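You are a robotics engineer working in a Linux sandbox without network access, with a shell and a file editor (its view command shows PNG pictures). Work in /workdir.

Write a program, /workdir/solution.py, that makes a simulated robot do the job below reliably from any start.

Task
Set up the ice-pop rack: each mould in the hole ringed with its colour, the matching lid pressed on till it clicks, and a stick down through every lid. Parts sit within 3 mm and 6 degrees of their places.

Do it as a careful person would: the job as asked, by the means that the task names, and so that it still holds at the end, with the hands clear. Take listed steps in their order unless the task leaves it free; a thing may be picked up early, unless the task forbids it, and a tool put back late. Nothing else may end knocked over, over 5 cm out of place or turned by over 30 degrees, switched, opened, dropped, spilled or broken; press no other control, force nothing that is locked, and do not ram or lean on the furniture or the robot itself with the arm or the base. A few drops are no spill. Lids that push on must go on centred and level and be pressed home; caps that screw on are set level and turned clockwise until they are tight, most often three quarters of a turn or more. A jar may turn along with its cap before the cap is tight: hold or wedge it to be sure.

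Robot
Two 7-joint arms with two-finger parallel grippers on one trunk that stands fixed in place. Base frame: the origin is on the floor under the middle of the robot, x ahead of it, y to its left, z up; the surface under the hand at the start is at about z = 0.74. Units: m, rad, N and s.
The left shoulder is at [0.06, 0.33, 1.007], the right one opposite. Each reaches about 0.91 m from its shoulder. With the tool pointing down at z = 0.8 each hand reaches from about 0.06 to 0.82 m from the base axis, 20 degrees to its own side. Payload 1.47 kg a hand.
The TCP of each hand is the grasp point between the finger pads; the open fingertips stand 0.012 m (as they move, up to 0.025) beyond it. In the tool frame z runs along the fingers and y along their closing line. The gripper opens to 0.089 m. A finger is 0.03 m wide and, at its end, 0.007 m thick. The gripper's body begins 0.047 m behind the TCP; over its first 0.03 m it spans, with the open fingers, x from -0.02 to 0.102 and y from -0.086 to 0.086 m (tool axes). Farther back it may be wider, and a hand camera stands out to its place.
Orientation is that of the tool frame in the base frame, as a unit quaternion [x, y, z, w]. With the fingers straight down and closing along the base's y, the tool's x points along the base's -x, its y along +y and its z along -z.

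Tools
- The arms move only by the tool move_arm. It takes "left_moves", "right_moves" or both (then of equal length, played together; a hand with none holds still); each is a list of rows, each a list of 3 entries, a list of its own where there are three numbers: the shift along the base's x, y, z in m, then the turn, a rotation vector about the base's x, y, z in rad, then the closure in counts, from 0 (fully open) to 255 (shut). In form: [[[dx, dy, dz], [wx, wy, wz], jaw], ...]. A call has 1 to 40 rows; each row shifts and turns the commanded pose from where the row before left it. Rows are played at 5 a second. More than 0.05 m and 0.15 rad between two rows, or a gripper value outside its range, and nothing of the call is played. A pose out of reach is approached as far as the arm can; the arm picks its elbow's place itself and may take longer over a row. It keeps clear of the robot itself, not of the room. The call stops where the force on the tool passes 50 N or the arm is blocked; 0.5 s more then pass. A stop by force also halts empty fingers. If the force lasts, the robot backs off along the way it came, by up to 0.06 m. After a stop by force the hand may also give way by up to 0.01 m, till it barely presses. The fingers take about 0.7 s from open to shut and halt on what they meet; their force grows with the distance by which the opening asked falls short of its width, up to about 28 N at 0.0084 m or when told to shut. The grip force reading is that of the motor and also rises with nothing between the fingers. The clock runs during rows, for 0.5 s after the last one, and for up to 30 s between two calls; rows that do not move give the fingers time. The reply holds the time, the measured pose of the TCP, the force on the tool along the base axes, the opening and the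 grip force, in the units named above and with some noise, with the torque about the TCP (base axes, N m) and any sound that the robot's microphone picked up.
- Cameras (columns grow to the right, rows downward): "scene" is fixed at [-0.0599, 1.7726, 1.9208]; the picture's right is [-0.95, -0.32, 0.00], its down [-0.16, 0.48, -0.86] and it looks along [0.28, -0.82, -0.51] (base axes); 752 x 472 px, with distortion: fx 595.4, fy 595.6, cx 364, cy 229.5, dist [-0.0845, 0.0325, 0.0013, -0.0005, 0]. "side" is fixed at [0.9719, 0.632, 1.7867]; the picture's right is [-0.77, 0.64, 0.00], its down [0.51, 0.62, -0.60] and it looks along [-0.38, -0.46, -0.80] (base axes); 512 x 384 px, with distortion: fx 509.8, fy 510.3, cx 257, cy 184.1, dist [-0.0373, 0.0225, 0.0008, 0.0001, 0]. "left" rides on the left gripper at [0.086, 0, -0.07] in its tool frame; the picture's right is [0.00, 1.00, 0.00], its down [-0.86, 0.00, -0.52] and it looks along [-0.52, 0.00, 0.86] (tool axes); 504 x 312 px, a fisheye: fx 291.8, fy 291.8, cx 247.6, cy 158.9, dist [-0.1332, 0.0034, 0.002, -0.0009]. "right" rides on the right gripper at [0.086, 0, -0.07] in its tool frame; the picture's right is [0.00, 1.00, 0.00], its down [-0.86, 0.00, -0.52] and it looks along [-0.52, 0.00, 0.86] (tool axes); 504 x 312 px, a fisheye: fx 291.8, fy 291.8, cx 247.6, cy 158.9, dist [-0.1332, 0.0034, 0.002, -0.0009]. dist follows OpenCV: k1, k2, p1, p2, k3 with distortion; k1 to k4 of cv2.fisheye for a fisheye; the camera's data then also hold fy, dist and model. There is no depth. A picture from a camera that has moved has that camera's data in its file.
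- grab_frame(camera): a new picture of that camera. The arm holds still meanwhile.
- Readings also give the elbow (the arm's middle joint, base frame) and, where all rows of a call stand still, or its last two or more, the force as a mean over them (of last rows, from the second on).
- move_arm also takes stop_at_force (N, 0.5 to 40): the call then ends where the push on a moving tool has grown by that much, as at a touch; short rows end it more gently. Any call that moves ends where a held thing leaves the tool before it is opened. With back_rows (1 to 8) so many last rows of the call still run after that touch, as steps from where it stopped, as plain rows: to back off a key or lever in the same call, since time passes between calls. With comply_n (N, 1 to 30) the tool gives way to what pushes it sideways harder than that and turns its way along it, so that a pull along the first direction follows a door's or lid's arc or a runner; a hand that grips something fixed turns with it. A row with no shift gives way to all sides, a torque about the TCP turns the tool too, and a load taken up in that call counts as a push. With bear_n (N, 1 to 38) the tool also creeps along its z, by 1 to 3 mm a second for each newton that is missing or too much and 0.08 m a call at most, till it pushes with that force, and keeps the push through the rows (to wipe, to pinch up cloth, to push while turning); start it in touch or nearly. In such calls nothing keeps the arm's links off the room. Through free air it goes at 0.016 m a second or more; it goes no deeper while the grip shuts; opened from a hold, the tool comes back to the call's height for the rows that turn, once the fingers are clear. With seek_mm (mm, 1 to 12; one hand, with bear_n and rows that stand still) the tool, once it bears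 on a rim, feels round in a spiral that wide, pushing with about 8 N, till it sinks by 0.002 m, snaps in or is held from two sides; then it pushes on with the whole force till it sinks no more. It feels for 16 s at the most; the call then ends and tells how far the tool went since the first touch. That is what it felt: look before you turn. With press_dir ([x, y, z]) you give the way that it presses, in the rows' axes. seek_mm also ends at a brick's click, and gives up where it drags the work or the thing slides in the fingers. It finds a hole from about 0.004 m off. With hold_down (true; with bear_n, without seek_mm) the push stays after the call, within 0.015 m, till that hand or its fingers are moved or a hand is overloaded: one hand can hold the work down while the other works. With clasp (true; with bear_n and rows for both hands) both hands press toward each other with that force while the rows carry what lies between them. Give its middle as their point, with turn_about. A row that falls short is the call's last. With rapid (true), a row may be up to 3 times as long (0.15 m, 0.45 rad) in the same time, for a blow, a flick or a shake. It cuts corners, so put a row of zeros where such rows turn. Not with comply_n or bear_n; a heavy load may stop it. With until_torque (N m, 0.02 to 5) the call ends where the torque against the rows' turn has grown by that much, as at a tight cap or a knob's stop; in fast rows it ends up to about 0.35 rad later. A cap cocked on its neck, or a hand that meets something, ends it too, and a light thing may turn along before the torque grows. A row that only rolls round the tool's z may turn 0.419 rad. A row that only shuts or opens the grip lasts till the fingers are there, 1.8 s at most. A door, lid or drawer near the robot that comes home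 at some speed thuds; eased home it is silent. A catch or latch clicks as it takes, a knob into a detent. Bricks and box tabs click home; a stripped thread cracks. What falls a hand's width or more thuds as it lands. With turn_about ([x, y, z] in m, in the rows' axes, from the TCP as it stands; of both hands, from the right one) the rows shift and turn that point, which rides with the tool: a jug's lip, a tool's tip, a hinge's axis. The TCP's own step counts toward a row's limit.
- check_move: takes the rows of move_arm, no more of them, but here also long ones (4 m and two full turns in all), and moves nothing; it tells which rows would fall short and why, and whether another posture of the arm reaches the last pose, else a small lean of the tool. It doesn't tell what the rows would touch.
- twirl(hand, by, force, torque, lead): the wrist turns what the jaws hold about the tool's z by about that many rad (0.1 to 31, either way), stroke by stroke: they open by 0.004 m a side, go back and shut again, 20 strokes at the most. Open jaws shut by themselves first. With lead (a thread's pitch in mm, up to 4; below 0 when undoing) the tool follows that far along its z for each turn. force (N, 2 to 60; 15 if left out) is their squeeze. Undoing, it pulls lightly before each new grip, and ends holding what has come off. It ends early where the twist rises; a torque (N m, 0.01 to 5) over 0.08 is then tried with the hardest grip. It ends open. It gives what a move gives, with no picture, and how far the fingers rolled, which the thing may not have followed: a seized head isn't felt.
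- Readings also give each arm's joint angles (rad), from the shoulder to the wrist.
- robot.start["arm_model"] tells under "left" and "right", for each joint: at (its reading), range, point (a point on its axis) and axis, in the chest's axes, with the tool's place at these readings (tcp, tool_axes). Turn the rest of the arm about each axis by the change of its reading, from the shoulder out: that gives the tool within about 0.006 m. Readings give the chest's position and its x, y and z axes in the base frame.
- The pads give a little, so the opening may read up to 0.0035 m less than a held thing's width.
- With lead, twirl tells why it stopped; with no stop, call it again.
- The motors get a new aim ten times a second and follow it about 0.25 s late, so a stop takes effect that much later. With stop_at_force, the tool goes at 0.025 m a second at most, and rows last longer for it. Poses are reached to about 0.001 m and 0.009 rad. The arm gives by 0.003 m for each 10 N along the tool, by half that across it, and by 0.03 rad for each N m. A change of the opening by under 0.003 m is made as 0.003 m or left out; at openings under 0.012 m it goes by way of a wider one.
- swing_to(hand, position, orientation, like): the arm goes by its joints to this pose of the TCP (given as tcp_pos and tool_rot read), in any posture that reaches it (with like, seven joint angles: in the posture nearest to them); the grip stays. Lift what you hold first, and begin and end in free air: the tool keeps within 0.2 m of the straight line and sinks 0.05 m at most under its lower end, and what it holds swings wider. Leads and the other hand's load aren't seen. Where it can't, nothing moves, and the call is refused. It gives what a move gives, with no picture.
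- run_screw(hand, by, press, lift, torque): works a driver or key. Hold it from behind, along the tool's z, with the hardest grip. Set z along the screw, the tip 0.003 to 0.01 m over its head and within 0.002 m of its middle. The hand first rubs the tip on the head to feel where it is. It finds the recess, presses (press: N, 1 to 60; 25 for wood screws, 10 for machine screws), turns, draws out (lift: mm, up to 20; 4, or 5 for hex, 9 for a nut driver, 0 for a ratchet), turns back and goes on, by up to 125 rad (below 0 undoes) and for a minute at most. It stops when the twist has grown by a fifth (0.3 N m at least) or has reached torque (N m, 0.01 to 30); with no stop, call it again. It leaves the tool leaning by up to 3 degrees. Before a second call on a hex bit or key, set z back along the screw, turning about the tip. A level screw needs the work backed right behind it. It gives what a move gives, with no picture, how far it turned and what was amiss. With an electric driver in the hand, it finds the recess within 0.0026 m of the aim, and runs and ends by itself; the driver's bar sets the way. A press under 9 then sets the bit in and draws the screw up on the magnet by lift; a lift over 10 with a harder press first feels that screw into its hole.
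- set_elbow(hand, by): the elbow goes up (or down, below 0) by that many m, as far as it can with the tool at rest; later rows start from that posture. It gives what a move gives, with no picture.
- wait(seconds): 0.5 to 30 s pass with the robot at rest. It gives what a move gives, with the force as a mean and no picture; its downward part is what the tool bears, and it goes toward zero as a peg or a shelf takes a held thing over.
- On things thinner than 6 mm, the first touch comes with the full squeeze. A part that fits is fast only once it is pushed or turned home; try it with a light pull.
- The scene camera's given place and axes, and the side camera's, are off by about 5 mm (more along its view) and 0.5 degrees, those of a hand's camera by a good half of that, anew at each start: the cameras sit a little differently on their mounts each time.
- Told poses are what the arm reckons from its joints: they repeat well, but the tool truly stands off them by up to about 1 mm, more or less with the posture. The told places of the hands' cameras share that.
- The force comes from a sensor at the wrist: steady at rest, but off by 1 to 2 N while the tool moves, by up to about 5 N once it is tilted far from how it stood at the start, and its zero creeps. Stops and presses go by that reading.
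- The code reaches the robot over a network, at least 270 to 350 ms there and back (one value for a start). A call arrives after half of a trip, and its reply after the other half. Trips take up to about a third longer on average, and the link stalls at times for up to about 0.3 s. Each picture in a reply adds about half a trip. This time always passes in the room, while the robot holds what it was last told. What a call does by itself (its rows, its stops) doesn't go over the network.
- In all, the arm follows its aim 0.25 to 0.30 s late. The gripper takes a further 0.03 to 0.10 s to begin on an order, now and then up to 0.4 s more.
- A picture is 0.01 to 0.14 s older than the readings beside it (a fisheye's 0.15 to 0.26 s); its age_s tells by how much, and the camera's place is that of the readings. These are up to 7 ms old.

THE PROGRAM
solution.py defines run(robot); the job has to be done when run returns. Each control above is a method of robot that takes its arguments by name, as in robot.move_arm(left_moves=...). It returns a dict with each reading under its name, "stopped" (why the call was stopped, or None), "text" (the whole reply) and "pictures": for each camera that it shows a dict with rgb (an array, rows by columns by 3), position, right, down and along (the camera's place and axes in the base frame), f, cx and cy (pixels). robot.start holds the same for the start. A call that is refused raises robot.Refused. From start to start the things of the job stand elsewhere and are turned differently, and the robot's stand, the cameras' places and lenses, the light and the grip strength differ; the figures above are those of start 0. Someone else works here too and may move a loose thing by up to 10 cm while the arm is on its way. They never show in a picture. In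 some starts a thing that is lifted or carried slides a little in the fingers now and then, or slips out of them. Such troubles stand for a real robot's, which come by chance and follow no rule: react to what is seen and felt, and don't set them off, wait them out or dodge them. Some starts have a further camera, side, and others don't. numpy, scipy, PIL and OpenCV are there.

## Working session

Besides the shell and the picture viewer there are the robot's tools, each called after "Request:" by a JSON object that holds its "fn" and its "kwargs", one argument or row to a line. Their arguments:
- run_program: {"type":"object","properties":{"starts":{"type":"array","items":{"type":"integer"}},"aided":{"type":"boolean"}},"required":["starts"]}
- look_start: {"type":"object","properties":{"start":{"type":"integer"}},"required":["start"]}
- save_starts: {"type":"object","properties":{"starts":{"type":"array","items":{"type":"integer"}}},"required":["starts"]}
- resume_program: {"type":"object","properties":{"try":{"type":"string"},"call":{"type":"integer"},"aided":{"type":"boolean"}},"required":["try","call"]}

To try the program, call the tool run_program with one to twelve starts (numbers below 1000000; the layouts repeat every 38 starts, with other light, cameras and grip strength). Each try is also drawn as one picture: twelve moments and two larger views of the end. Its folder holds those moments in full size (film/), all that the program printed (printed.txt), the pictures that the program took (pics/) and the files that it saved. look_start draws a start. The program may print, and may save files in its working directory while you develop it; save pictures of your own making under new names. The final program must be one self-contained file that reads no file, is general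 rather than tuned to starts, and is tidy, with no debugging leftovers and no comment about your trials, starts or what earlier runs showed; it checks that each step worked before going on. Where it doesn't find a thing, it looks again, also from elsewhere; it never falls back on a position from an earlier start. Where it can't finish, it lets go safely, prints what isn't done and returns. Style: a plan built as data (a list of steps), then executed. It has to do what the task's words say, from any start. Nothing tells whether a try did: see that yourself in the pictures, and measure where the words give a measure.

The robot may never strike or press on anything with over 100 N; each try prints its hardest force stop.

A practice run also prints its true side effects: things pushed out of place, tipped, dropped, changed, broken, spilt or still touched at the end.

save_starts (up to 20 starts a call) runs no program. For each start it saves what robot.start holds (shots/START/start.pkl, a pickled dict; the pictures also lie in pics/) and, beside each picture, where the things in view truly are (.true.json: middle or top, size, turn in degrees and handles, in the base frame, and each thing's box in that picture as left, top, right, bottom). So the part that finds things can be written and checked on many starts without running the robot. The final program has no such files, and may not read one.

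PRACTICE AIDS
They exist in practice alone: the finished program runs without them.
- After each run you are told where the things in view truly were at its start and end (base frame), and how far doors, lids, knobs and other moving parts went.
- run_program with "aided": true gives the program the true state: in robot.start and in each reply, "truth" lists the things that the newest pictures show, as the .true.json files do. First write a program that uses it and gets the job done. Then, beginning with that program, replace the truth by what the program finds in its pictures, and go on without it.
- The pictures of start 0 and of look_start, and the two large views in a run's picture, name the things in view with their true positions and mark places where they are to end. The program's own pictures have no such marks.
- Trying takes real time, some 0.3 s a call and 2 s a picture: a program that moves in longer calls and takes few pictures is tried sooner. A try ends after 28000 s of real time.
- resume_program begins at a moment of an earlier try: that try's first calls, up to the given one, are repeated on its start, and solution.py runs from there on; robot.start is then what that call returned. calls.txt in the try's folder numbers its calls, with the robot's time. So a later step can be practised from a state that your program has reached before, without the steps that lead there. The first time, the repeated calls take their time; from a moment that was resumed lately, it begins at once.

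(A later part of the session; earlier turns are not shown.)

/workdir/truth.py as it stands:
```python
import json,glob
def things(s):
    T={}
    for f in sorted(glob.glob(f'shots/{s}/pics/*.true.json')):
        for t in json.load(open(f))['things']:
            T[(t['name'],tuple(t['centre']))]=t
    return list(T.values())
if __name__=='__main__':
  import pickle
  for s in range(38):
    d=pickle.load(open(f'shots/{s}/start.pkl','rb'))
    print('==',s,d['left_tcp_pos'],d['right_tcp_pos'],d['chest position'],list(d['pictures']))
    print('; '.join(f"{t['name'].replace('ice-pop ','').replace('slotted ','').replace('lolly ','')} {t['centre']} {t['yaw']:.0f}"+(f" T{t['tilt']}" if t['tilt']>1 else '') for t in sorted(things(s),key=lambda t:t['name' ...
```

```bash
cd /workdir && cat src/38_search.py src/50_scene.py
```

```text
# ----------------------------------------------------------------- searching pictures

WORK_AREA = np.array([[0.18, -0.85], [1.02, 0.75]])
PATCH = 0.005
LEVELS = TABLE + np.arange(0.001, 0.1, 0.012)
# The radius of a patch that a thing fills, and of a ring round it that it mostly leaves free.
PATCH_RADII = {"mould": (0.018, 0.04), "lid": (0.024, 0.036), "stick": (0.004, 0.014), "stand": (0.012, 0.032)}


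def table_grid(cell, height=TABLE):
    axes = np.meshgrid(*map(np.arange, *WORK_AREA, (cell, cell)), indexing="ij")
    return np.dstack([*axes, np.full(axes[0].shape, height)])


def within_reach(points):
    return np.hypot(points[..., 0] - 0.06, abs(points[..., 1]) - 0.33) < 0.93


def ring_filter(inner, outer):
    radius = norm(np.mgrid[-10:11, -10:11].T) * PATCH
    ring = (radius >= inner) & (radius <= outer)
    return (ring / ring.sum()).astype(np.float32)


class Clues:
    """Where the views show a colour that none of the known things accounts for."""

    def __init__(self, views, colour, known):
        self.layers = []
        for view in views:
            explained = np.isfinite(view.depth_map([thing for thing in known if thing.colour == colour]))
            explained = ndimage.binary_dilation(explained, iterations=2) & view.mask(colour)
            limit = np.where(explained | ~view.usable, 0, np.minimum(view.depth_map(known) + 0.004, 0.75))
            self.layers.append((view, limit, cv2.GaussianBlur(view.mask(colour).astype(np.float32), (0, 0), 1.0)))

    def share(self, points):
        """For each set of points (the last axis but one), how often the views that see them show the colour."""
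        coloured = seen = 0.0
        for view, limit, shade in self.layers:
            pixels = view.project(points)
            visible = norm(points - view.eye) < view.lookup(limit, pixels)
            coloured = coloured + np.mean(visible * view.lookup(shade, pixels), axis=-1)
            seen = seen + np.mean(visible, axis=-1)
        return coloured / (seen + 0.3)

    def top_view(self, height):
        return self.share(table_grid(PATCH, height)[:, :, None]).astype(np.float32)

    def patches(self, kind, heights, count):
        """The points at these heights round which the colour stands out most."""
        inner, outer = PATCH_RADII[kind]
        kernel = ring_filter(0, inner) - ring_filter(outer - 0.005, outer + 0.005)
        points = np.array([table_grid(PATCH, height) for height in heights])
        merit = np.array([cv2.filter2D(self.top_view(height), -1, kernel) for height in heights]) * within_reach(points)
        while count and merit.max() > 0.1:
            point = points[np.unravel_index(merit.argmax(), merit.shape)]
            merit[norm(points - point) < 0.03] = 0
            count -= 1
            yield point

    def climb(self, shape, poses, spread, random):
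        """Breeds the poses toward one whose body lies in the colour in all views; gives its share and that pose."""
        body = shape.middle + 0.92 * (shape.points[::len(shape.points) // 40] - shape.middle)
        for scale in 3.0, 2.0, 1.2, 0.7, 0.0:
            points = np.einsum("nij,pj->npi", poses[:, :3, :3], body) + poses[:, None, :3, 3]
            shares = self.share(points) - 50 * np.maximum(TABLE - 0.001 - points[..., 2].min(1), 0)
            best, parents = shares.max(), poses[np.argsort(-shares)[:8]]
            twists = scale * random.standard_normal((200, 6)) @ spread.T
            poses = np.vstack([parents, jittered(np.repeat(parents, 25, axis=0), twists, shape.middle)])
        return best, poses[0]


def jittered(poses, twists, middle):
    """The poses, each turned about the point of its own frame and shifted."""
    moved = poses.copy()
    moved[:, :3, :3] = Rotation.from_rotvec(twists[:, :3]).as_matrix() @ poses[:, :3, :3]
    moved[:, :3, 3] += twists[:, 3:] + (poses - moved)[:, :3, :3] @ middle
    return moved


def scattered(shape, rest, point, random):
    """Many poses near the point, at any yaw in the given way of resting, or turned any way if none is given."""
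    count = 1200 if rest is None else 300
    twists = np.zeros((count, 6))
    if rest is None:
        twists[:, :3] = Rotation.from_quat(random.standard_normal((count, 4))).as_rotvec()
    else:
        twists[:, 2] = random.uniform(-np.pi, np.pi, count)
    poses = jittered(np.tile(np.eye(4) if rest is None else rest, (count, 1, 1)), twists, shape.middle)
    anchors = shape.middle + 0.25 * random.standard_normal((count, 3)) * np.ptp(shape.corners, axis=0)
    shifts = point - poses[:, :3, 3] - np.einsum("nij,nj->ni", poses[:, :3, :3], anchors)
    poses[:, :3, 3] += shifts * (1, 1, rest is None)
    return poses


def rack_guess(views):
    """The pose at which the coloured rings best agree with the views."""
    kernel = ring_filter(0.022, 0.031) - ring_filter(0.034, 0.044)
    votes = {colour: cv2.filter2D(Clues(views, colour, []).top_view(TABLE + RACK_HEIGHT), -1, kernel)
             for colour in HOLES if colour != "white"}
    guesses = []
    for yaw in np.radians(np.arange(0, 360, 2)):
        total = sum(np.roll(np.sqrt(np.maximum(vote, 0)),
                            -np.round(carry(level(0, 0, 0, yaw), (*HOLES[colour], 0))[:2] / PATCH).astype(int), (0, 1))
                    for colour, vote in votes.items())
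        place = WORK_AREA[0] + PATCH * np.array(np.unravel_index(total.argmax(), total.shape))
        guesses.append((total.max(), level(*place, TABLE, yaw)))
    return max(guesses, key=lambda guess: guess[0])[1]


def spun(pose, count):
    """The pose at evenly spaced turns about its own z."""
    return [pose @ level(0, 0, 0, spin) for spin in np.arange(count) * 2 * np.pi / count]


def refine(views, thing, others, spread=RESTING, any_spin=False, reach=10):
    """Fits the thing from its present pose; gives how well the views then bear it out (0 to 1)."""
    if thing.kind == "mould":
        axis = np.r_[thing.pose[:3, 2], 0, 0, 0]
        spread = spread - np.outer(axis, axis @ spread)
    tries = []
    for thing.pose in spun(thing.pose, 16)[:8] if any_spin and thing.kind == "lid" else [thing.pose]:
        tries.append((snap(views, thing, others, spread, reach), thing.pose))
    thing.pose = max(tries, key=lambda entry: entry[0])[1]
    adjust(views, {thing: spread}, others)
    return support(views, thing, others)


def search(views, thing, others, anyhow=False, near=None):
    """The likeliest pose of the thing, upright on the table or lying anyhow, with its score."""
    clues, shape, random = Clues(views, thing.colour, others), thing.shape, np.random.default_rng(0)
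    rests = [rest_pose(thing.kind, lean) for lean in RESTS[thing.kind]] + [None] if anyhow else [level(0, 0, TABLE)]
    guesses = []
    heights = LEVELS if anyhow else [TABLE + shape.middle[2]]
    for point in clues.patches(thing.kind, heights, 8) if near is None else [near] * 4:
        for rest in rests:
            if rest is None or point[2] < carry(rest, shape.corners)[:, 2].max() + 0.02:
                spread = LOOSE if rest is None else RESTING
                share, pose = clues.climb(shape, scattered(shape, rest, point, random), spread, random)
                poses = [pose, upended(shape, pose)] if rest is None and thing.kind != "stick" else [pose]
                guesses += [(share, pose, spread) for pose in poses]
    best, tried = (0.0, None), 0
    holders = [other for other in others if other.kind in ("rack", "stand")]
    for _, thing.pose, spread in sorted(guesses, key=lambda guess: -guess[0]):
        if tried < 16 and not any(map(thing.pierces, holders)) and colour_support(views, thing, others) > 0.3:
            tried += 1
            score = refine(views, thing, others, spread, any_spin=True) * (0.85 if spread is LOOSE else 1)
            if score > best[0] and within_reach(thing.middle) and not any(map(thing.pierces, holders)):
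                best = score, thing.pose
    return best


# ----------------------------------------------------------------- the scene

CELL = 0.01
FAINT, FOUND, SURE = 0.23, 0.33, 0.5
SEATS = {"mould": 0.01, "lid": 0.075, "stick": 0.013}
SEATED = np.diag([0.02, 0.02, 0.04, 0.001, 0.001, 0.001])


class Scene:
    """What is known of the things on the table, and the two arms that look at them."""

    def __init__(self, robot):
        self.robot = robot
        self.arms = left, right = Arm(robot, "left"), Arm(robot, "right")
        left.other, right.other = right, left
        self.rack = Thing("rack", "grey")
        self.stands = [Thing("stand", "wood") for _ in range(2)]
        self.moulds = {colour: Thing("mould", colour) for colour in HOLES}
        self.lids = {colour: Thing("lid", colour) for colour in HOLES}
        self.sticks = [Thing("stick", "wood") for _ in HOLES]
        self.parts = [*self.lids.values(), *self.moulds.values(), *self.sticks]
        self.seated = {}
        self.room = np.ones(table_grid(CELL).shape[:2])

    def things(self, but=None):
        return [t for t in (self.rack, *self.stands, *self.parts) if t.pose is not None and t is not but]

    def look(self, arm):
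        return View(self.robot.grab_frame(camera=arm.side)["pictures"][arm.side], arm)

    def has(self, kind, colour):
        return any(part.kind == kind and hole == colour for part, hole in self.seated.items())

    def place_of(self, kind, colour):
        """Where a part belongs: a stick in line with its lid's slot, the others in line with the rack."""
        yaw = yaw_of(self.lids[colour].pose) - yaw_of(self.rack.pose) if kind == "stick" else 0.0
        return self.rack.pose @ level(*HOLES[colour], SEATS[kind], yaw)

    def stand_of(self, stick):
        """The stand that the stick is upright in, if any."""
        for stand in self.stands:
            if stand.pose is not None and abs(stick.pose[2, 2]) > 0.98 and stand.distance(stick.middle - 0.04 * UP) < 0:
                return stand
        return None

    def move(self, holder, pose):
        """Gives the rack or a stand a new pose, and moves along what sits in it."""
        inside = self.seated if holder is self.rack else [
            stick for stick in self.things() if stick.kind == "stick" and self.stand_of(stick) is holder]
        for part in inside:
            part.pose = pose @ inverse(holder.pose) @ part.pose
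        holder.pose = pose

    def refitted(self, holder, views):
        """A copy of the rack or a stand, where the views show it."""
        ghost = Thing(holder.kind, holder.colour, level(*holder.pose[:2, 3], TABLE, yaw_of(holder.pose)))
        snap(views, ghost, self.things(holder), SLIGHT)
        adjust(views, {ghost: SLIGHT}, self.things(holder))
        return ghost

    def track(self, holder, views):
        """Fits the rack or a stand anew; tells whether it is still about where it was."""
        ghost, others = self.refitted(holder, views), self.things(holder)
        if edge_support(views, ghost, others) > 0.65:
            self.move(holder, ghost.pose)
        return edge_support(views, ghost, others, unseen=1.0) > 0.72

    def rack_views(self, arm):
        """The hand's view of the rack, and that of the other hand if it watches, brought in line by the rack."""
        views = [self.look(arm)]
        if not self.track(self.rack, views):
            raise Setback("the rack is not where it was")
        if not arm.other.parked:
            view = self.look(arm.other)
            view.tool = self.rack.pose @ inverse(self.refitted(self.rack, [view]).pose) @ view.tool
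            views.append(view)
        return views

    def confirm_seat(self, part, views, needed=FOUND / 2):
        """Checks that a part sits at its place; if not, it counts as loose, or as lost."""
        colour, others = self.seated[part], self.things()
        place = self.place_of(part.kind, colour)
        up = part.pose if part.pose[2, 2] > 0 else upended(part.shape, part.pose)
        part.pose = seat = level(*place[:3, 3], yaw_of(up))
        score = refine(views, part, others, SEATED)
        top = part.shape.middle * 2 * UP
        if score < needed or norm(carry(part.pose, top) - carry(seat, top)) > 0.006 or lean_of(part.pose) > 0.1:
            del self.seated[part]
            part.pose = None
        else:
            part.pose = level(*place[:3, 3], yaw_of(part.pose))
        return part in self.seated

    def moved_part(self, view):
        """A loose part that the view should show plainly and does not, if there is one."""
        others = self.things()
        for part in others:
            if part.kind in ("mould", "lid") and part not in self.seated and norm(part.middle - view.eye) < 0.35:
                if Edges(view, part, others, 1).count > 50 and colour_support([view], part, others) < 0.1:
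                    return part
        return None

    def map_room(self, views):
        """Notes how far each cell of the table is from anything that is neither table nor a thing of the job."""
        points = table_grid(CELL).reshape(-1, 3)
        table, visible = np.zeros((2, len(points)), bool)
        for view in views:
            table |= view.lookup(ndimage.binary_erosion(view.mask("table")), view.project(points))
            visible |= view.sees(points, self.things())
        near_things = np.min([thing.distance(points) for thing in self.things()], axis=0) < 0.012
        foreign = (visible & ~table & ~near_things & (points[:, 0] > 0.28)).reshape(self.room.shape)
        foreign = ndimage.binary_opening(foreign, np.ones((4, 4)))
        self.room = CELL * (ndimage.distance_transform_edt(~foreign) - ndimage.distance_transform_edt(foreign) - 0.5)

    def room_at(self, points):
        """The distance to foreign things, which lean away from the robot as the instruction card does."""
        feet = points[..., :2] - (points[..., 2:] - TABLE) * (0.3, 0)
        index = ((feet - WORK_AREA[0]) / CELL).reshape(-1, 2).T
        return ndimage.map_coordinates(self.room, index, order=1, mode="nearest").reshape(feet.shape[:-1])

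    def find_rack(self, views, arms=()):
        """Looks for the rack all over the table; with arms, also sets right how their cameras sit."""
        ghost, mounts = Thing("rack", "grey", rack_guess(views)), [arm.mount for arm in self.arms]
        inside = [Thing(part.kind, part.colour, ghost.pose @ inverse(self.rack.pose) @ part.pose) for part in self.seated]
        adjust(views, {ghost: RESTING}, inside, (7, 5, 4, 3, 2, 1.5), arms)
        if edge_support(views, ghost, inside) < 0.45:
            for arm, mount in zip(self.arms, mounts):
                arm.mount = mount
            return False
        self.move(self.rack, ghost.pose)
        return True

    def find_upright(self, things, views):
        for thing in things:
            score, pose = search(views, thing, self.things(thing))
            thing.pose = pose if score > FOUND else None

    def fill_slots(self, views):
        """Takes the sticks that are seen in the stands or in the lids for those that are missing."""
        slots = [(None, stand.pose @ level(offset, 0, 0.01))
                 for stand in self.stands if stand.pose is not None for offset in SLOTS]
        slots += [(colour, self.place_of("stick", colour)) for colour in HOLES if self.has("lid", colour)]
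        for colour, pose in slots:
            stick, others = next((stick for stick in self.sticks if stick.pose is None), None), self.things()
            if stick is None:
                return
            stick.pose = pose
            if any(other.kind == "stick" and norm(other.middle - stick.middle) < 0.015 for other in others):
                stick.pose = None
            elif colour:
                self.seated[stick] = colour
                self.confirm_seat(stick, views, FOUND)
            elif support(views, stick, others) < FAINT:
                stick.pose = None

    def first_sight(self, views):
        """Finds the things that stand on the table, and with them how the cameras sit on the hands."""
        if self.find_rack(views, self.arms):
            self.find_upright(self.stands, views)
            self.fill_slots(views)
            self.find_upright([*self.lids.values(), *self.moulds.values()], views)
            for stick in self.sticks:
                stick.pose = None
            adjust(views, dict.fromkeys(self.things(), RESTING), self.things(), (6, 5, 4, 3, 2, 2, 1.5, 1.5), self.arms)
            self.map_room(views)
            self.take_stock(views)

    def take_stock(self, views):
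        """Checks all that was known against new views, and forgets what is not there any more."""
        if not self.track(self.rack, views) and not self.find_rack(views):
            raise Setback("the rack is nowhere to be seen")
        for stick in self.sticks:
            if stick.pose is not None and self.stand_of(stick):
                stick.pose = None
        self.find_upright([stand for stand in self.stands if stand.pose is None or not self.track(stand, views)], views)
        for part in self.parts:
            if part in self.seated:
                if not (part.kind == "mould" and self.has("lid", part.colour)):
                    self.confirm_seat(part, views)
            elif part.pose is not None and refine(views, part, self.things()) < SURE:
                part.pose = None
        self.fill_slots(views)
```

```bash
cd /workdir && cat src/60_plan.py
```

```text
# ----------------------------------------------------------------- choosing hand and grip

FINGER_HALF_WIDTH = 0.015
MAX_LEAN, SLANT = np.radians([64, 54])
STOPOVER_COST = 3.0
IMPOSSIBLE = 1000.0


@functools.cache
def finger_points(opening):
    """Points on the outside of the fingers, in the tool frame."""
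    half, tip = opening * 500, tip_length(opening) * 1000
    return np.vstack([box((-15, -7.5, 0, 7.5, 15), (-half - out, half + out), (tip - back,))
                      for out, back in ((0, 0), (7, 0), (14.5, 7), (0, 15), (15, 20), (0, 30), (17, 35))]) / 1000


@functools.cache
def body_points(opening):
    """Points on the outside of the links, the palm, the camera and the wrist, in the tool frame."""
    half, tip = opening * 500, tip_length(opening) * 1000
    angles = np.linspace(0, 2 * np.pi, 12, endpoint=False)
    parts = [box((-20, 0, 20), np.linspace(-1, 1, 5) * (half + 30), (tip - 48,)),
             box((-22, 0, 22), np.linspace(-1, 1, 7) * min(half + 50, 86), (-47, -77)),
             box((45, 75, 102), (-30, 0, 30), (-47, -75, -100))]
    parts += [np.c_[52 * np.cos(angles), 60 * np.sin(angles), np.full(12, z)] for z in range(-90, -300, -40)]
    return np.vstack(parts) / 1000


def fingers_at(corner, tilt, opening):
    """The tilted tool, with the lower corner of its fingertips (their middle if level) at the given x and z."""
    pose = tool_pose((0, 0, 0), 0, tilt)
    lowest = carry(pose, (np.sign(tilt) * FINGER_HALF_WIDTH, 0, tip_length(opening)))
    return shifted(pose, (np.sign(tilt) * corner[0], 0, corner[1]) - lowest)


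class Grip:
    """A way to hold a part: the tool's pose in its frame, and the opening of the fingers on it and round it."""

    def __init__(self, frame, corner, tilt, width, gap, cost=0.0, skims=False):
        self.tool = frame @ fingers_at(corner, tilt, width)
        self.tilt, self.width, self.opening, self.cost, self.skims = tilt, width, width + 2 * gap, cost, skims


@functools.cache
def grips_for(kind):
    """Grips from either end, with the fingers tilted against the part's axis in steps."""
    upright, crosswise, grips = np.eye(4), level(0, 0, 0, np.pi / 2), []
    from_below = upended(SHAPES[kind], upright)
    for tilt in np.radians(np.arange(-90, 91, 9)):
        past_axis = np.interp(abs(tilt), np.radians([11, 27, 45, 63, 72]), [-0.015, -0.006, -0.001, 0.006, 0.009])
        if kind == "mould":
            grips += [Grip(upright, (past_axis, 0.056), tilt, 0.0466, 0.008),
                      Grip(from_below, (past_axis - 0.004 * np.sin(abs(tilt)), 0.052), tilt, 0.038, 0.01)]
        elif kind == "lid":
            grips += [Grip(upright, (past_axis, 0.002), tilt, 0.0535, 0.007),
                      Grip(from_below, (past_axis, 0.006), tilt, 0.0535, 0.007)]
        else:
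            for frame, width, depth, cost in (upright, 0.002, 0.004, 0.0), (crosswise, 0.01, 0.0008, 1.0):
                gap = (0.02 - width) / 2
                grips += [Grip(frame, (past_axis, 0.092), tilt, width, gap, cost)]
                for place in (0.105, 0.085, 0.065) if abs(tilt) > 0.7 else ():
                    corner = (depth, place) - 2 * FINGER_HALF_WIDTH * np.array([np.cos(tilt), np.sin(abs(tilt))])
                    grips += [Grip(frame, corner, tilt, width, gap, cost + 3.0, skims=True)]
    return grips


def lift_height(scene, part, pose):
    """How far the part, lying at the pose, has to rise to get clear of what stands round it."""
    ghost = Thing(part.kind, part.colour, pose)
    foot = np.r_[ghost.middle[:2], TABLE]
    tops = [other.heights[1] for other in scene.things(part)
            if other.distance(foot) < 0.07 and not other.kind == part.kind == "stick"]
    return max([0.02] + [top - ghost.heights[0] for top in tops]) + 0.012


def crowding(gaps):
    return (np.maximum(0.012 - gaps, 0) / 0.005) ** 2 + 10 * np.maximum(0.001 - gaps, 0) / 0.001


class Stop:
    """A pose of a part, with how awkward it is there for each arm, spin of the part and grip."""

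    def __init__(self, scene, part, pose, spin=0.0, colour=None, cost=0.0):
        self.part, self.pose, self.colour, self.arms = part, pose, colour, scene.arms
        if part.kind == "stick":
            self.twins = np.array(spun(pose, 2) + spun(upended(part.shape, pose), 2))
        else:
            self.twins = np.array(spun(pose @ level(0, 0, 0, spin), 24))
        self.costs = cost + np.array([self.awkwardness(scene, arm) for arm in scene.arms])

    def awkwardness(self, scene, arm):
        grips = grips_for(self.part.kind)
        tools = self.twins[:, None] @ np.array([grip.tool for grip in grips])
        fingers = np.array([finger_points(grip.opening) for grip in grips])
        lowest = np.einsum("sgj,gpj->sgp", tools[..., 2, :3], fingers).min(-1) + tools[..., 2, 3]
        able = (tools[..., 2, 2] < -np.cos(MAX_LEAN)) & (abs(tools[..., 2, 1]) < 0.2) & (lowest > TABLE - 0.001)
        lifted = rigid(shift=UP * lift_height(scene, self.part, self.pose))
        able[able] = arm.reaches(tools[able]) & arm.reaches(lifted @ tools[able])
        costs = np.full(able.shape, IMPOSSIBLE)
        if not able.any():
            return costs
        tools, bodies = tools[able], np.array([body_points(grip.opening) for grip in grips])
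        hands = np.concatenate([fingers, bodies], axis=1)[np.nonzero(able)[1]]
        points = np.einsum("nij,npj->npi", tools[:, :3, :3], hands) + tools[:, None, :3, 3]
        gaps = [scene.room_at(points).min(1) - 0.004, points[:, fingers.shape[1]:, 2].min(1) - TABLE]
        gaps += [other.distance(points).min(1) for other in scene.things(self.part)
                 if other.distance(self.pose[:3, 3]) < 0.32]
        stretch, roll = arm.posture(tools)[:2]
        off_centre, lean, camera_low = abs(roll - np.pi), np.arccos(-tools[:, 2, 2].clip(-1, 1)), tools[:, 2, 0] < 0
        misses = sum((norm(tools[:, :3, 3] - miss[:3, 3]) < 0.02) & (dot(tools[:, :3, :3], miss[:3, :3]).sum(-1) > 2.9)
                     for miss in arm.misses)
        costs[able] = (crowding(np.array(gaps)).sum(0) + (lean / 0.64) ** 2 * (1 + camera_low) + 3.0 * misses
                       + (np.maximum(off_centre - 1.9, 0) / 0.5) ** 2 + 0.1 * off_centre
                       + (np.maximum(stretch - 0.62, 0) / 0.015) ** 2)
        return costs


class Route:
    """The least awkward carry between two stops; if aligned, the part ends at the stop's yaw or half a turn off."""

    def __init__(self, start, end, aligned=False):
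        grips = grips_for(start.part.kind)
        total = start.costs[:, :, None] + end.costs[:, None] + [grip.cost for grip in grips]
        if aligned:
            spins = np.arange(len(start.twins))
            total += IMPOSSIBLE * ((spins[:, None] - spins) % (len(spins) // 2) > 0)[..., None]
        self.side, taken, placed, self.choice = np.unravel_index(total.argmin(), total.shape)
        self.cost, self.part, self.arm, self.grip = total.min(), start.part, start.arms[self.side], grips[self.choice]
        self.hold = inverse(start.twins[taken] @ self.grip.tool) @ start.pose
        self.start, self.goal, self.colour = start.pose, end.twins[placed] @ self.grip.tool @ self.hold, end.colour

    def way_out(self, scene):
        """Where to lay the part down if it can't be brought to its place; a stick may be let go aslant."""
        leans = [*RESTS[self.part.kind], SLANT] if self.part.kind == "stick" else RESTS[self.part.kind]
        stops = stopovers(scene, self.part, leans)
        costs = np.array([stop.costs[self.side, :, self.choice] for stop in stops])
        if not stops or costs.min() >= IMPOSSIBLE:
            return self.start
        stop, placed = np.unravel_index(costs.argmin(), costs.shape)
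        return stops[stop].twins[placed] @ self.grip.tool @ self.hold


def stopovers(scene, part, leans):
    """Ways to lay the part down at the places with most room that both arms reach."""
    points = table_grid(CELL).reshape(-1, 3)
    points = points[points[:, 0] > 0.35]
    space = np.min([scene.room_at(points)] + [other.distance(points) for other in scene.things(part)], axis=0)
    farther = np.max([norm((points - arm.shoulder)[:, :2]) for arm in scene.arms], axis=0)
    merit = 3 * np.minimum(space, 0.1) - 0.5 * np.maximum(farther, 0.65) - 0.2 * abs(points[:, 0] - 0.48)
    merit[space < part.shape.radius + 0.008] = -np.inf
    poses = []
    while merit.max() > -np.inf and len(poses) < 60:
        spot = points[merit.argmax()]
        merit[norm(points - spot) < 0.09] = -np.inf
        for lean in leans:
            yaws = np.radians(np.arange(0, 360, 40)) if np.sin(lean) > 0.5 else [0.0]
            poses += [level(*spot[:2], 0, yaw) @ rest_pose(part.kind, lean) for yaw in yaws]
    return [Stop(scene, part, pose, cost=lean_of(pose)) for pose in poses]


def plan_carry(scene, part, colours):
    """The next carry on the easiest way, direct or by stopovers, to the part's place in one of the holes."""
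    spin = np.arctan2(part.pose[2, 1], part.pose[2, 0]) if abs(part.pose[2, 2]) < 0.99 else 0.0
    if part.kind == "stick":
        part.pose = part.pose @ level(0, 0, 0, wrap(spin, np.pi / 2))
    start = Stop(scene, part, part.pose, spin)
    ends = [Stop(scene, part, raised(scene.place_of(part.kind, colour), short), spin, colour, 100 * short)
            for colour in colours for short in ((0, 0.012) if part.kind == "stick" else (0,))]
    best = min((Route(start, end, part.kind == "lid") for end in ends), key=lambda route: route.cost)
    total = best.cost
    stops = stopovers(scene, part, RESTS[part.kind]) if total > 2 * STOPOVER_COST else []
    if stops:
        to_go = np.array([min(Route(stop, end).cost for end in ends) for stop in stops]) + STOPOVER_COST
        between = np.array([[Route(a, b).cost for b in stops] for a in stops]) + STOPOVER_COST
        for _ in range(2):
            to_go = np.minimum(to_go, (between + to_go).min(1))
        for stop, rest in zip(stops, to_go):
            route = Route(start, stop)
            if route.cost + rest < total:
                best, total = route, route.cost + rest
    if total >= IMPOSSIBLE:
        part.pose = None
        raise Setback(f"no hand can bring the {part} to its place")
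    return best


def choose_stick(scene, sticks, colours, colour):
    """The stick for the lid of that colour when all are shared out, with the easiest ones taken first."""
    starts = [Stop(scene, stick, stick.pose) for stick in sticks]
    ends = [Stop(scene, sticks[0], scene.place_of("stick", other)) for other in colours]
    costs = np.array([[Route(start, end).cost for start in starts] for end in ends])
    row = colours.index(colour)
    costs[row] *= 2
    return sticks[dict(zip(*linear_sum_assignment(costs))).get(row, costs[row].argmin())]
```

```bash
cd /workdir && cat src/70_job.py
```

```text
# ----------------------------------------------------------------- moving about and looking

# Where the left hand looks from (x, y, yaw in degrees); the right hand mirrors it.
LOOKOUTS = [(0.58, 0.17, 35), (0.56, 0.15, 125), (0.58, 0.15, 215), (0.54, 0.17, 295)]
FURTHER_LOOKOUTS = [(0.5, 0.42, 90), (0.62, 0.45, 190), (0.42, 0.2, 240), (0.68, 0.3, 315)]
LOOKOUT_HEIGHT = 1.05
CLEAR_HEIGHT = TABLE + 0.145


class Crew:
    """The two arms, of which one works over the table while the other waits at its side."""

    def __init__(self, robot):
        self.scene = Scene(robot)
        self.first_views = [View(robot.start["pictures"][arm.side], arm) for arm in self.scene.arms]

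    def kept_clear(self, arm, pose):
        """The pose, drawn toward the shoulder till the hand can turn there without touching anything tall."""
        for _ in range(8):
            if pose[0, 3] > 0.6 and self.scene.room_at(pose[:3, 3]) < 0.13:
                pose = shifted(pose, 0.02 * unit((arm.shoulder - pose[:3, 3]) * (1, 1, 0)))
        return pose

    def travel(self, arm, target, jaw=None, cramped=False):
        """Goes up, across above everything on the table, and down to the target; by touch if it is cramped there."""
        points = np.vstack([finger_points(SHUT), body_points(OPEN)])
        if arm.load:
            points = np.vstack([points, carry(arm.hold, arm.load.shape.corners)])
        hang = max(-(points @ pose[2, :3]).min() for pose in (arm.pose, target))
        ends = [raised(pose, max(0, CLEAR_HEIGHT + max(hang, 0.04) - pose[2, 3])) for pose in (arm.pose, target)]
        arm.parked = False
        if jaw is not None:
            arm.go(ends[0])
            arm.jaw = jaw
        arm.go(ends[0], self.kept_clear(arm, ends[0]), self.kept_clear(arm, ends[1]), ends[1])
        arm.raise_elbow()
        arm.descend(target, cramped)

    def park(self, arm):
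        if not arm.parked:
            point = np.array([0.38, 0.52 * arm.sign, LOOKOUT_HEIGHT])
            self.travel(arm, tool_pose(point, arm.bearing(point) + np.clip(arm.roll, 1.6, 4.7)))
            arm.parked = True

    def post_watch(self, arm):
        """Brings the other hand to where it sees the held part from the side, as squarely as it can."""
        other, places = arm.other, []
        for azimuth, askance in itertools.product(np.radians(np.arange(30, 181, 15)) * other.sign, (0, -0.6, 0.6)):
            side = np.array([np.cos(azimuth), np.sin(azimuth), 0.0])
            pose = tool_pose((0, 0, 0), azimuth + np.pi + askance, 0.5)
            pose = shifted(pose, arm.load.middle + 0.31 * side + 0.17 * UP - carry(pose, other.mount[:3, 3]))
            hands = carry(pose, body_points(OPEN)), carry(arm.pose, body_points(arm.opening))
            if other.reaches(pose) and self.scene.room_at(hands[0]).min() > 0.03 and cdist(*hands).min() > 0.07:
                places.append((abs(side @ arm.pose[:3, 1]) + 0.4 * abs(side[1]) - 0.1 * abs(askance), pose))
        if places:
            with contextlib.suppress(Setback):
                self.travel(other, max(places, key=lambda place: place[0])[1], OPEN)

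    def look_from(self, arm, poses):
        """Views from poses that are given in the order of their yaw."""
        self.park(arm.other)
        views = []
        for pose in sorted(poses, key=lambda pose: arm.posture(pose)[1], reverse=bool(arm.roll > np.pi)):
            self.travel(arm, arm.drawn_in(self.kept_clear(arm, pose)), OPEN)
            views.append(self.scene.look(arm))
        return views

    def look_round(self, lookouts):
        return [view for arm in sorted(self.scene.arms, key=lambda arm: arm.parked) for view in self.look_from(
            arm, [tool_pose((x, y * arm.sign, LOOKOUT_HEIGHT), np.radians(yaw * arm.sign)) for x, y, yaw in lookouts])]

    def look_at(self, point):
        """Close views of the point from two sides."""
        arm = min(self.scene.arms, key=lambda arm: norm(point - arm.shoulder))
        above = np.r_[point[:2], CLEAR_HEIGHT + 0.04]
        return self.look_from(arm, [tool_pose(above, arm.bearing(point) + roll) @ rigid(shift=(0.04, 0, 0))
                                    for roll in np.radians([105, 255])])

    def hunt(self, part, views):
        """Looks for a part however it may lie, and checks what it finds from close by."""
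        decoys = []
        for _ in range(3):
            _, part.pose = search(views, part, self.scene.things(part) + decoys, anyhow=True)
            if part.pose is None:
                return
            spot = part.middle
            close = self.look_at(spot)
            views += close
            _, pose = search(views, part, self.scene.things(part) + decoys, anyhow=True, near=spot)
            part.pose = pose
            if pose is not None and support(close, part, self.scene.things()) > (FOUND + SURE) / 2:
                return
            decoys += [Thing(part.kind, part.colour, pose)] if pose is not None else []
        part.pose = None

    def survey(self):
        """Brings the scene up to date, going to further places while something is missing."""
        scene, views = self.scene, self.first_views
        self.first_views, known = [], scene.rack.pose is not None
        for lookouts in LOOKOUTS, FURTHER_LOOKOUTS:
            views += self.look_round(lookouts)
            if scene.rack.pose is None:
                scene.first_sight(views)
            elif known and lookouts is LOOKOUTS:
                scene.take_stock(views)
            for part in scene.parts:
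                if part.pose is None and scene.rack.pose is not None:
                    self.hunt(part, views)
            if all(part.pose is not None for part in scene.parts):
                break
        if scene.rack.pose is None:
            raise Setback("the rack is nowhere to be seen")
        scene.map_room(views)


# ----------------------------------------------------------------- handling

HOVER, LAST_LOOK, AIM_HEIGHT = 0.075, 0.03, 0.013
ENTRY = {"mould": 0.05, "lid": 0.01, "stick": 0.081}
LID_TOP, PRESS_OPENING = 0.012, 0.041
CRAMPED, ATTEMPTS = 12.0, 5


def held_spread(arm, scale):
    """The ways that a part can sit differently between the pads; the scale widens those in which it can slide."""
    part, none = arm.load, np.zeros(3)
    closing, axis = arm.pose[:3, 1], part.pose[:3, 2]
    across = np.cross(closing, axis)
    lever = part.middle - carry(arm.pose, (0, 0, 0.015))
    turns = [0.01 * scale * closing, 0.006 * across, (0.04 if part.kind == "lid" else 0.005) * axis]
    shifts = [0.0003 * scale * axis, (0.0006 + 0.0002 * scale) * across, 0.0005 * closing]
    return np.array([np.r_[turn, np.cross(turn, lever)] for turn in turns] + [np.r_[none, s] for s in shifts]).T


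class Job(Crew):
    def __init__(self, robot):
        super().__init__(robot)
        self.route, self.fresh, self.silent_lids = None, False, []

    def locate(self, arm, part):
        """Checks in a new picture that the part and its neighbours are where they were, and fits it anew."""
        scene, view = self.scene, self.scene.look(arm)
        stand = scene.stand_of(part) if part.kind == "stick" else None
        if not (scene.track(stand, [view]) if stand else refine([view], part, scene.things()) > FOUND / 2):
            part.pose = None
            raise Setback(f"the {part} is not where it was")
        moved = None if self.fresh else scene.moved_part(view)
        if moved:
            raise Setback(f"the {moved} is not where it was")

    def pick(self, route):
        arm, part, grip = route.arm, route.part, route.grip
        to_tool = inverse(route.hold)
        self.park(arm.other)
        arm.misses.append(part.pose @ to_tool)
        self.travel(arm, raised(part.pose @ to_tool, HOVER), grip.opening, route.cost > CRAMPED)
        self.locate(arm, part)
        arm.descend(raised(part.pose @ to_tool, LAST_LOOK), route.cost > CRAMPED)
        self.locate(arm, part)
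        if grip.skims:
            arm.feel(raised(part.pose @ to_tool, 0.005), 3.0)
            left = arm.feel(raised(part.pose @ to_tool, -0.008), 2.0, 0.001) - 0.008
        else:
            left = arm.feel(part.pose @ to_tool, 4.0, 0.006)
        if left > 0.004:
            raise Setback(f"the fingers met something on their way to the {part}")
        arm.set_jaw(SHUT)
        if abs(arm.opening - grip.width) > 0.0035 or arm.opening < 0.0008:
            raise Setback(f"the fingers did not close on the {part}")
        astray = np.eye(4) if grip.skims else inverse(arm.pose) @ part.pose @ to_tool
        arm.hold = rigid(turn_of(astray) * (0, 1, 0), astray[:3, 3] * (1, 0, 1)) @ route.hold
        route.start, arm.load, arm.grasp = part.pose, part, arm.opening
        arm.go(raised(arm.pose, lift_height(self.scene, part, part.pose)), stride=0.02)
        arm.misses.pop()

    def check_load(self, arm, views):
        """Finds how the part sits in the fingers now; a stick's slide only shows from the side."""
        part, others, expected = arm.load, self.scene.things(), arm.load.pose
        if part.kind != "stick" or len(views) > 1:
            refine(views[-1:], part, others, held_spread(arm, 10), reach=24)
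            refine(views[-1:], part, others, held_spread(arm, 4))
        if part.apart(expected) < 0.003:
            part.pose = expected
            adjust(views, {part: held_spread(arm, 1)}, others)
        arm.hold = inverse(arm.pose) @ part.pose

    def aim(self, arm, in_rack):
        """Brings the held part just above its place, going by pictures of both; gives the tool's pose at that place."""
        part = arm.load
        for _ in range(4):
            before = part.pose
            self.check_load(arm, self.scene.rack_views(arm))
            target = self.scene.rack.pose @ in_rack @ inverse(arm.hold)
            arm.go(raised(target, ENTRY[part.kind] + AIM_HEIGHT), stride=0.015)
            if part.apart(before) < 0.003:
                break
        return target

    def lower_mould(self, arm, target):
        arm.settle(raised(target, ENTRY["mould"] + 0.005))
        return arm.feel(raised(target, 0.0005), 4.0) < 0.012

    def lower_lid(self, arm, target):
        arm.settle(raised(target, ENTRY["lid"] + 0.002))
        if arm.feel(target, 3.0, 0.002) > 0.0045:
            arm.press(10, seek_mm=4)
        return arm.pose[2, 3] - target[2, 3] < 0.0045 and norm((target - arm.pose)[:2, 3]) < 0.005

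    def lower_stick(self, arm, target):
        arm.settle(raised(target, ENTRY["stick"] + 0.004))
        return arm.feel(raised(target, 0.001), 2.5, 0.004) < 0.012

    def press_home(self, arm, lid, tilt):
        """Presses on the lid's ring with both fingertips, harder and harder, till it clicks."""
        seat = self.scene.place_of("lid", lid.colour)[:3, 3]
        on_top = level(*seat, yaw_of(arm.pose @ rigid((0, tilt - np.pi, 0)))) @ fingers_at((0, LID_TOP), tilt, PRESS_OPENING)
        arm.go(raised(on_top, 0.012), stride=0.025)
        arm.set_jaw(PRESS_OPENING)
        arm.feel(raised(on_top, -0.004), 3.0, 0.003)
        for force in 20, 30, 38:
            if not arm.clicked:
                arm.press(force)

    def let_go(self, arm, opening):
        arm.load = None
        arm.set_jaw(opening)

    def put(self, route):
        """Brings the held part into the rack, lets go of it and checks that it sits."""
        scene, arm, part = self.scene, route.arm, route.part
        lower = {"mould": self.lower_mould, "lid": self.lower_lid, "stick": self.lower_stick}[part.kind]
        in_rack, arm.heard = inverse(scene.rack.pose) @ route.goal, ""
        arm.misses.append(route.goal @ inverse(arm.hold))
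        self.travel(arm, raised(route.goal @ inverse(arm.hold), ENTRY[part.kind] + AIM_HEIGHT))
        if part.kind == "stick":
            self.post_watch(arm)
        for _ in range(3):
            target = self.aim(arm, in_rack)
            if lower(arm, target):
                break
            arm.go(raised(target, ENTRY[part.kind] + AIM_HEIGHT), stride=0.025)
        else:
            raise Setback(f"the {part} does not go into its place")
        self.let_go(arm, route.grip.opening)
        if part.kind == "lid" and not arm.clicked:
            self.press_home(arm, part, route.grip.tilt)
        arm.go(raised(arm.pose, HOVER), stride=0.025)
        if part.kind == "lid" and not arm.clicked:
            self.silent_lids.append(part)
            if self.silent_lids.count(part) < 3:
                raise Setback(f"the {part} did not click")
        elif part in self.silent_lids:
            self.silent_lids = [lid for lid in self.silent_lids if lid is not part]
        scene.seated[part] = route.colour
        if not scene.confirm_seat(part, scene.rack_views(arm)):
            raise Setback(f"the {part} does not sit at its place")
        arm.misses.pop()

    def set_down(self, route, pose):
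        """Lowers the held part onto the table at the pose, and lets go of it."""
        arm, part = route.arm, route.part
        height = lift_height(self.scene, part, pose)
        self.park(arm.other)
        self.travel(arm, raised(pose @ inverse(arm.hold), height))
        self.check_load(arm, [self.scene.look(arm)])
        target = pose @ inverse(arm.hold)
        arm.settle(raised(target, height))
        arm.feel(raised(target, 0.004), 3.0)
        arm.feel(raised(target, -0.003), 2.5, 0.002)
        self.let_go(arm, route.grip.opening)
        part.pose = pose
        arm.go(raised(arm.pose, HOVER), stride=0.025)

    def next_route(self, kind, colour):
        scene = self.scene
        if kind != "stick":
            part = (scene.moulds if kind == "mould" else scene.lids)[colour]
            return plan_carry(scene, part, [colour]) if part.pose is not None else None
        colours = [other for other in HOLES if scene.has("lid", other) and not scene.has("stick", other)]
        sticks = [stick for stick in scene.sticks if stick.pose is not None and stick not in scene.seated]
        strays = [stick for stick in sticks if not scene.stand_of(stick) and stick.tries < ATTEMPTS]
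        if strays:
            return plan_carry(scene, strays[0], colours)
        return plan_carry(scene, choose_stick(scene, sticks, colours, colour), [colour]) if sticks else None

    def recover(self):
        """Lays down what is still held, draws the hand up and looks at everything again."""
        route, self.route = self.route, None
        if route:
            arm = route.arm
            with contextlib.suppress(Setback):
                if arm.load:
                    self.set_down(route, route.way_out(self.scene))
            self.let_go(arm, max(route.grip.opening, min(arm.opening + 0.01, OPEN)))
        self.survey()
        self.fresh = True

    def fit(self, kind, colour):
        """Works on one step of the plan till it is done, or has gone wrong too often."""
        scene, setbacks = self.scene, 0
        below = {"lid": "mould", "stick": "lid"}.get(kind)
        for _ in range(3 * ATTEMPTS):
            if scene.has(kind, colour) or below and not scene.has(below, colour) or setbacks == ATTEMPTS:
                return
            try:
                self.route = route = self.next_route(kind, colour)
                if route is None:
                    return
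                self.pick(route)
                if route.colour:
                    self.put(route)
                else:
                    self.set_down(route, route.goal)
                self.route, self.fresh = None, False
            except Setback as why:
                print(f"{colour} {kind}: {why}; looking again")
                setbacks += 1
                if self.route:
                    self.route.part.tries += 1
                self.recover()

    def stand_down(self):
        """Leaves nothing in the hands, and the hands clear of the table."""
        for arm in self.scene.arms:
            with contextlib.suppress(Setback):
                if arm.load:
                    arm.feel(raised(arm.pose, TABLE - arm.load.heights[0]))
            with contextlib.suppress(Setback):
                if arm.load:
                    self.let_go(arm, min(arm.opening + 0.016, OPEN))
                self.park(arm)


# ----------------------------------------------------------------- the plan

ROUNDS = 3
PLACINGS = [(kind, colour) for kind in ("mould", "lid", "stick") for colour in HOLES]
PLAN = [("survey",), *(("fit", kind, colour) for kind, colour in PLACINGS), ("survey",)]


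def run(robot):
    job = Job(robot)
    for _ in range(ROUNDS):
        try:
            for name, *arguments in PLAN:
                getattr(job, name)(*arguments)
        except Setback as why:
            print(f"interrupted: {why}")
        job.stand_down()
        undone = [placing for placing in PLACINGS if not job.scene.has(*placing)]
        if not undone:
            break
    for kind, colour in undone:
        print(f"not done: the {kind} for the {colour} hole is not in place")
    for lid in set(job.silent_lids):
        print(f"not sure: no click was heard from the {lid}")
```

```bash
cd /workdir && cat devtail.py lib.py sum.sh ed.py; ls runs; nproc
```

```text
# ================================================================= development only
import pickle, time, traceback, sys
np.set_printoptions(suppress=True, linewidth=200, precision=1)
LOG = []
def log(*a): LOG.append(' '.join(str(x) for x in a))
class Proxy:
    def __init__(s, robot):
        s.r, s.start, s.Refused, s.rec, s.n, s.truth, s.t = robot, robot.start, robot.Refused, [], 0, robot.start.get('truth'), 0
    def __getattr__(s, name):
        def call(**kw):
            s.n += 1
            try: r = getattr(s.r, name)(**kw)
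            except s.Refused as e:
                log(f'  #{s.n} {name} REFUSED {e}'); s.rec.append((name, kw, str(e))); raise
            c = dict(r)
            if c.get('pictures'): c['pictures'] = {k: {a: b for a, b in v.items() if a != 'rgb'} for k, v in c['pictures'].items()}
            s.rec.append((name, kw, c))
            if name == 'grab_frame': s.truth = r.get('truth') or s.truth; log(f'  #{s.n} look {kw["camera"]} pic{sum(x[0]=="grab_frame" for x in s.rec)}')
            elif name != 'check_move':
                h = kw.get('hand') or ('left' if 'left_moves' in kw else 'right'); s.t = r['t']
                o = {k: v for k, v in kw.items() if not k.endswith('moves') and k not in ('hand', 'press_dir')}
                log(f"  #{s.n} t{r['t']} {name[:4]} {h[0]} n{len(kw.get(h+'_moves', []))} {o or ''} p{np.array(r[h+'_tcp_pos'])*1000} F{r[h+'_force']} w{r[h+'_gripper_width']*1000:.1f} q7 {np.degrees(r[h+'_joint angles'][6]):.0f} el{r[h+'_elbow'][2]:.2f}",
                    'STOP ' + r['stopped'] if r['stopped'] else '', 'HEARD ' + str(r['heard']) if 'heard' in r else '',
                    [l[:160] for l in r['text'].split('\n') if not l.startswith(('left', 'right', 'chest', 't:', 'truth', 'stopped', 'heard'))] or '')
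            return r
        return call
def versus(thing):
    T = [t for t in (PROXY.truth or []) if t['name'].endswith(thing.kind) and (thing.kind in ('stick', 'rack') or t['name'].startswith(thing.colour))]
    if not T or thing.pose is None: return ''
    t = min(T, key=lambda t: norm(thing.middle - t['centre']))
    return f"| err {(thing.middle - t['centre'])*1000} yaw {np.degrees(wrap(yaw_of(thing.pose) - np.radians(t['yaw']), np.pi)):.1f} truetilt {t['tilt']}"
def where(thing):
    return 'nowhere' if thing.pose is None else f"{thing.middle*1000} yaw {np.degrees(yaw_of(thing.pose)):.1f} lean {np.degrees(lean_of(thing.pose)):.1f}"
DEPTH = [0]
def hook(owner, name, before=None, after=None, quiet=False):
    inner = owner[name] if isinstance(owner, dict) else getattr(owner, name, None)
    if inner is None: return
    def outer(*a, **k):
        memo = before(*a, **k) if before and not DEPTH[0] else None
        DEPTH[0] += quiet
        try: r = inner(*a, **k)
        finally: DEPTH[0] -= quiet
        if after and not DEPTH[0]: after(r, memo, *a, **k)
        return r
    owner.__setitem__(name, outer) if isinstance(owner, dict) else setattr(owner, name, outer)
def _refined(r, memo, views, thing, others, *a, **k):
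    log(f'    refine {thing} {r:.2f} (e {edge_support(views, thing, others):.2f}) {where(thing)} moved {(thing.middle-memo)*1000}', versus(thing))
    if 'SHOW' in globals(): SHOW(views, thing, others)
hook(globals(), 'refine', lambda views, thing, *a, **k: thing.middle, _refined)
def _searched(r, memo, views, thing, *a, **k):
    keep, thing.pose = thing.pose, r[1]; log(f'    search {thing} {r[0]:.2f} {where(thing)}', versus(thing)); thing.pose = keep
hook(globals(), 'search', None, _searched, True)
hook(Scene, 'track', lambda s, holder, views: holder.middle, lambda r, m, s, holder, views: log(f'    track {holder} {r} e {edge_support(views, holder, s.things()):.2f} moved {(holder.middle-m)*1000}', versus(holder)))
def _route(route):
    a, b = route.start @ inverse(route.hold), route.goal @ inverse(route.hold)
    L = lambda t: '%+.0f' % (np.degrees(np.arccos(-t[2, 2].clip(-1, 1))) * (1 if t[2, 0] < 0 else -1))
    return f"by {route.arm.side} lean {L(a)}>{L(b)} w {route.grip.width}{' skim' if route.grip.skims else ''} cost {route.cost:.1f} to {route.colour or 'table @%.0f' % np.degrees(lean_of(route.goal))}"
hook(Job, 'pick', lambda s, route: log(f'PICK {route.part} {where(route.part)} {_route(route)}'))
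hook(Job, 'put', lambda s, route: log(f'PUT {route.part}'))
hook(Job, 'set_down', lambda s, route, pose: log(f'SETDOWN {route.part}'))
hook(Job, 'check_load', lambda s, arm, views: arm.load.pose, lambda r, m, s, arm, views: log(f'    load {arm.load} slid {norm(carry(arm.load.pose, arm.load.shape.corners) - carry(m, arm.load.shape.corners)).max()*1000:.1f} {where(arm.load)}', versus(arm.load)))
hook(Crew, 'survey', lambda s: log('SURVEY'), lambda r, m, s: log('SURVEYED missing', [str(p) for p in s.scene.parts if p.pose is None], 'seated', len(s.scene.seated), 'cpu %.0f' % time.process_time()))
hook(Crew, 'post_watch', lambda s, arm: log('WATCH'))
hook(Crew, 'hunt', lambda s, part, views: log(f'HUNT {part}'))
SETBACKS, MAX_SETBACKS = [0], 4
def _setback(s, *a):
    log('!! SETBACK', *a); SETBACKS[0] += 1
    if SETBACKS[0] > MAX_SETBACKS: raise RuntimeError('dev: too many setbacks')
Setback.__init__ = _setback
_run, _print = run, print
def print(*a): log('PRINT', *a); _print(*a)
def run(robot):
    global PROXY
    PROXY = Proxy(robot); t0 = time.process_time()
    try: _run(PROXY)
    except Exception: log(traceback.format_exc()); _print(traceback.format_exc()[-400:])
    finally:
        log('cpu', time.process_time() - t0)
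        if 'REPLAY' not in globals():
            open('log.txt', 'w').write('\n'.join(LOG) + '\n')
            pickle.dump((robot.start, PROXY.rec), open('rec.pkl', 'wb'))
import os; os.environ['OMP_NUM_THREADS']='1'; os.environ['OPENBLAS_NUM_THREADS']='1'
import glob,pickle,time,sys
for _f in sorted(glob.glob('/workdir/src/[0-8]*.py')): exec(compile(open(_f).read(),_f,'exec'))
np.set_printoptions(suppress=True,linewidth=200,precision=2)
from truth import things as true_things
class FakeRobot: pass
def load_survey(s,run='007'):
    d=pickle.load(open(f'/workdir/runs/{run}_start{s}/survey.pkl','rb'))
    r=FakeRobot(); r.start=dict(d['start']); r.start['pictures']={v['side']:v['pic'] for v in d['views'][:2]}
    arms={h:Arm(r,h) for h in('left','right')}; arms['left'].other=arms['right']; arms['right'].other=arms['left']; views=[]; T={}
    for v in d['views']:
        a=arms[v['side']]; a.pose=v['pose']; a.opening=v['opening']; a.fingers=finger_shape(round(a.opening*1000)); a.other.pose=level(0,0,5); views.append(View(v['pic'],a)); views[-1].rgb=v['pic']['rgb']
        for t in v['truth'] or []: T[(t['name'],tuple(t['centre']))]=t
    return r,arms,views,list(T.values())
def mont(ims,cols,out):
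    H=max(i.shape[0] for i in ims); W=max(i.shape[1] for i in ims); rows=(len(ims)+cols-1)//cols
    M=np.zeros((rows*H,cols*W,3),np.uint8)
    for k,i in enumerate(ims): M[k//cols*H:k//cols*H+i.shape[0],k%cols*W:k%cols*W+i.shape[1]]=i
    cv2.imwrite(out,M[:,:,::-1])
def overlay(v,things,s=1,box=None):
    im=cv2.resize(v.rgb,None,fx=s,fy=s,interpolation=cv2.INTER_CUBIC)
    for t in things:
        e=Edges(v,t,things,2)
        for u in (e.pixels+0.5)*s-0.5: cv2.circle(im,tuple(np.round(u*16).astype(int)),8+4*s,(0,255,255),-1,cv2.LINE_AA,4)
    return im if box is None else im[box[1]*s:box[3]*s,box[0]*s:box[2]*s]
def load_scene(s):
    r,arms,views,T=load_survey(s); sc=Scene(r)
    for v in views: v.arm=sc.arms[v.arm.side=='right']
    return sc,views,T

from PIL import Image
def load_run(run):
    """start, list of calls with pictures put back."""
    st,rec=pickle.load(open(f'/workdir/runs/{run}/rec.pkl','rb'))
    files=[f for f in sorted(glob.glob(f'/workdir/runs/{run}/pics/*.png'),key=lambda f:int(os.path.basename(f).split('_')[0])) if not os.path.basename(f).startswith('000')]
    byn={}
    for f in files: byn.setdefault(int(os.path.basename(f).split('_')[0]),[]).append(f)
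    grabs=[(kw,r) for n,kw,r in rec if n=='grab_frame']
    assert len(grabs)==len(files),(len(grabs),len(files))
    for (kw,r),f in zip(grabs,files): r['pictures'][kw['camera']]['rgb']=np.array(Image.open(f).convert('RGB')); r['file']=f
    return st,rec
def run_views(run):
    """A scene at the start, and every picture of the run as a view (numbered from 1, as in the log)."""
    st,rec=load_run(run); r=FakeRobot(); r.start=st; sc=Scene(r); arms={a.side:a for a in sc.arms}
    first=[View(st['pictures'][a.side],a) for a in sc.arms]; views=[None]
    for v,a in zip(first,sc.arms): v.rgb=st['pictures'][a.side]['rgb']
    for n,kw,rep in rec:
        if isinstance(rep,str) or n=='check_move': continue
        if n=='grab_frame':
            p=rep['pictures'][kw['camera']]; v=View(p,arms[kw['camera']]); v.rgb=p['rgb']; v.truth=rep.get('truth'); views.append(v)
        else:
            for a in sc.arms: a.read(rep)
    return sc,first,views
def show(t): return f"{t} {(t.middle*1000).round(1)} lean {np.degrees(lean_of(t.pose)):.1f} axis {t.pose[:3,2]}"
def saved_scene(s):
    r,arms,views,T=load_survey(s); sc=Scene(r)
    poses,sc.room,mounts=pickle.load(open(f'/workdir/v/sceneB{s}.pkl','rb'))
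    old=pickle.load(open(f'/workdir/v/scene{s}.pkl','rb'))[0]
    for t,p,o in zip([sc.rack,*sc.stands,*sc.parts],poses.values(),old): t.pose=p if p is not None else o
    return sc
def tell(r):
    a,b=r.start@inverse(r.hold),r.goal@inverse(r.hold)
    L=lambda t:'%+.0f'%(np.degrees(np.arccos(-t[2,2].clip(-1,1)))*(1 if t[2,0]<0 else -1))
    return f"{r.arm.side[0]}{L(a)}>{L(b)}{'s' if r.grip.skims else ''}{'' if r.colour else '@%.0f'%np.degrees(lean_of(r.goal))}:{r.cost:.0f}"
#!/bin/bash
# short account of runs
for d in "$@"; do echo "== $d $(grep -c . runs/$d/log.txt) lines, $(tail -1 runs/$d/log.txt)"; grep -n -E "^(HUNT|!!|SETDOWN|SURVEYED|Traceback)|REFUSED|seek_mm|bear_n': 3|cost ([6-9]|[1-9][0-9]+)\.|slid ([3-9]|[1-9][0-9])\." runs/$d/log.txt | cut -c1-${W:-150} | head -${N:-25}; done
def sub(f,a,b):
    f='/workdir/src/'+f if not f.startswith('/') else f
    s=open(f).read(); assert s.count(a)==1,(f,a,s.count(a)); open(f,'w').write(s.replace(a,b))
def between(f,a,b,new):
    f='/workdir/src/'+f
    s=open(f).read(); i=s.index(a); j=s.index(b,i) if b else len(s); open(f,'w').write(s[:i]+new+s[j:])
003_start0
004_start0
005_start0
006_start0
006_start3
006_start7
007_start12
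007_start15
007_start17
007_start25
007_start28
007_start30
007_start31
007_start33
007_start36
007_start5
007_start7
007_start9
008_start3
009_start1
009_start2
009_start3
009_start4
010_start3
011_start1
012_start1
013_start1
013_start2
2
```

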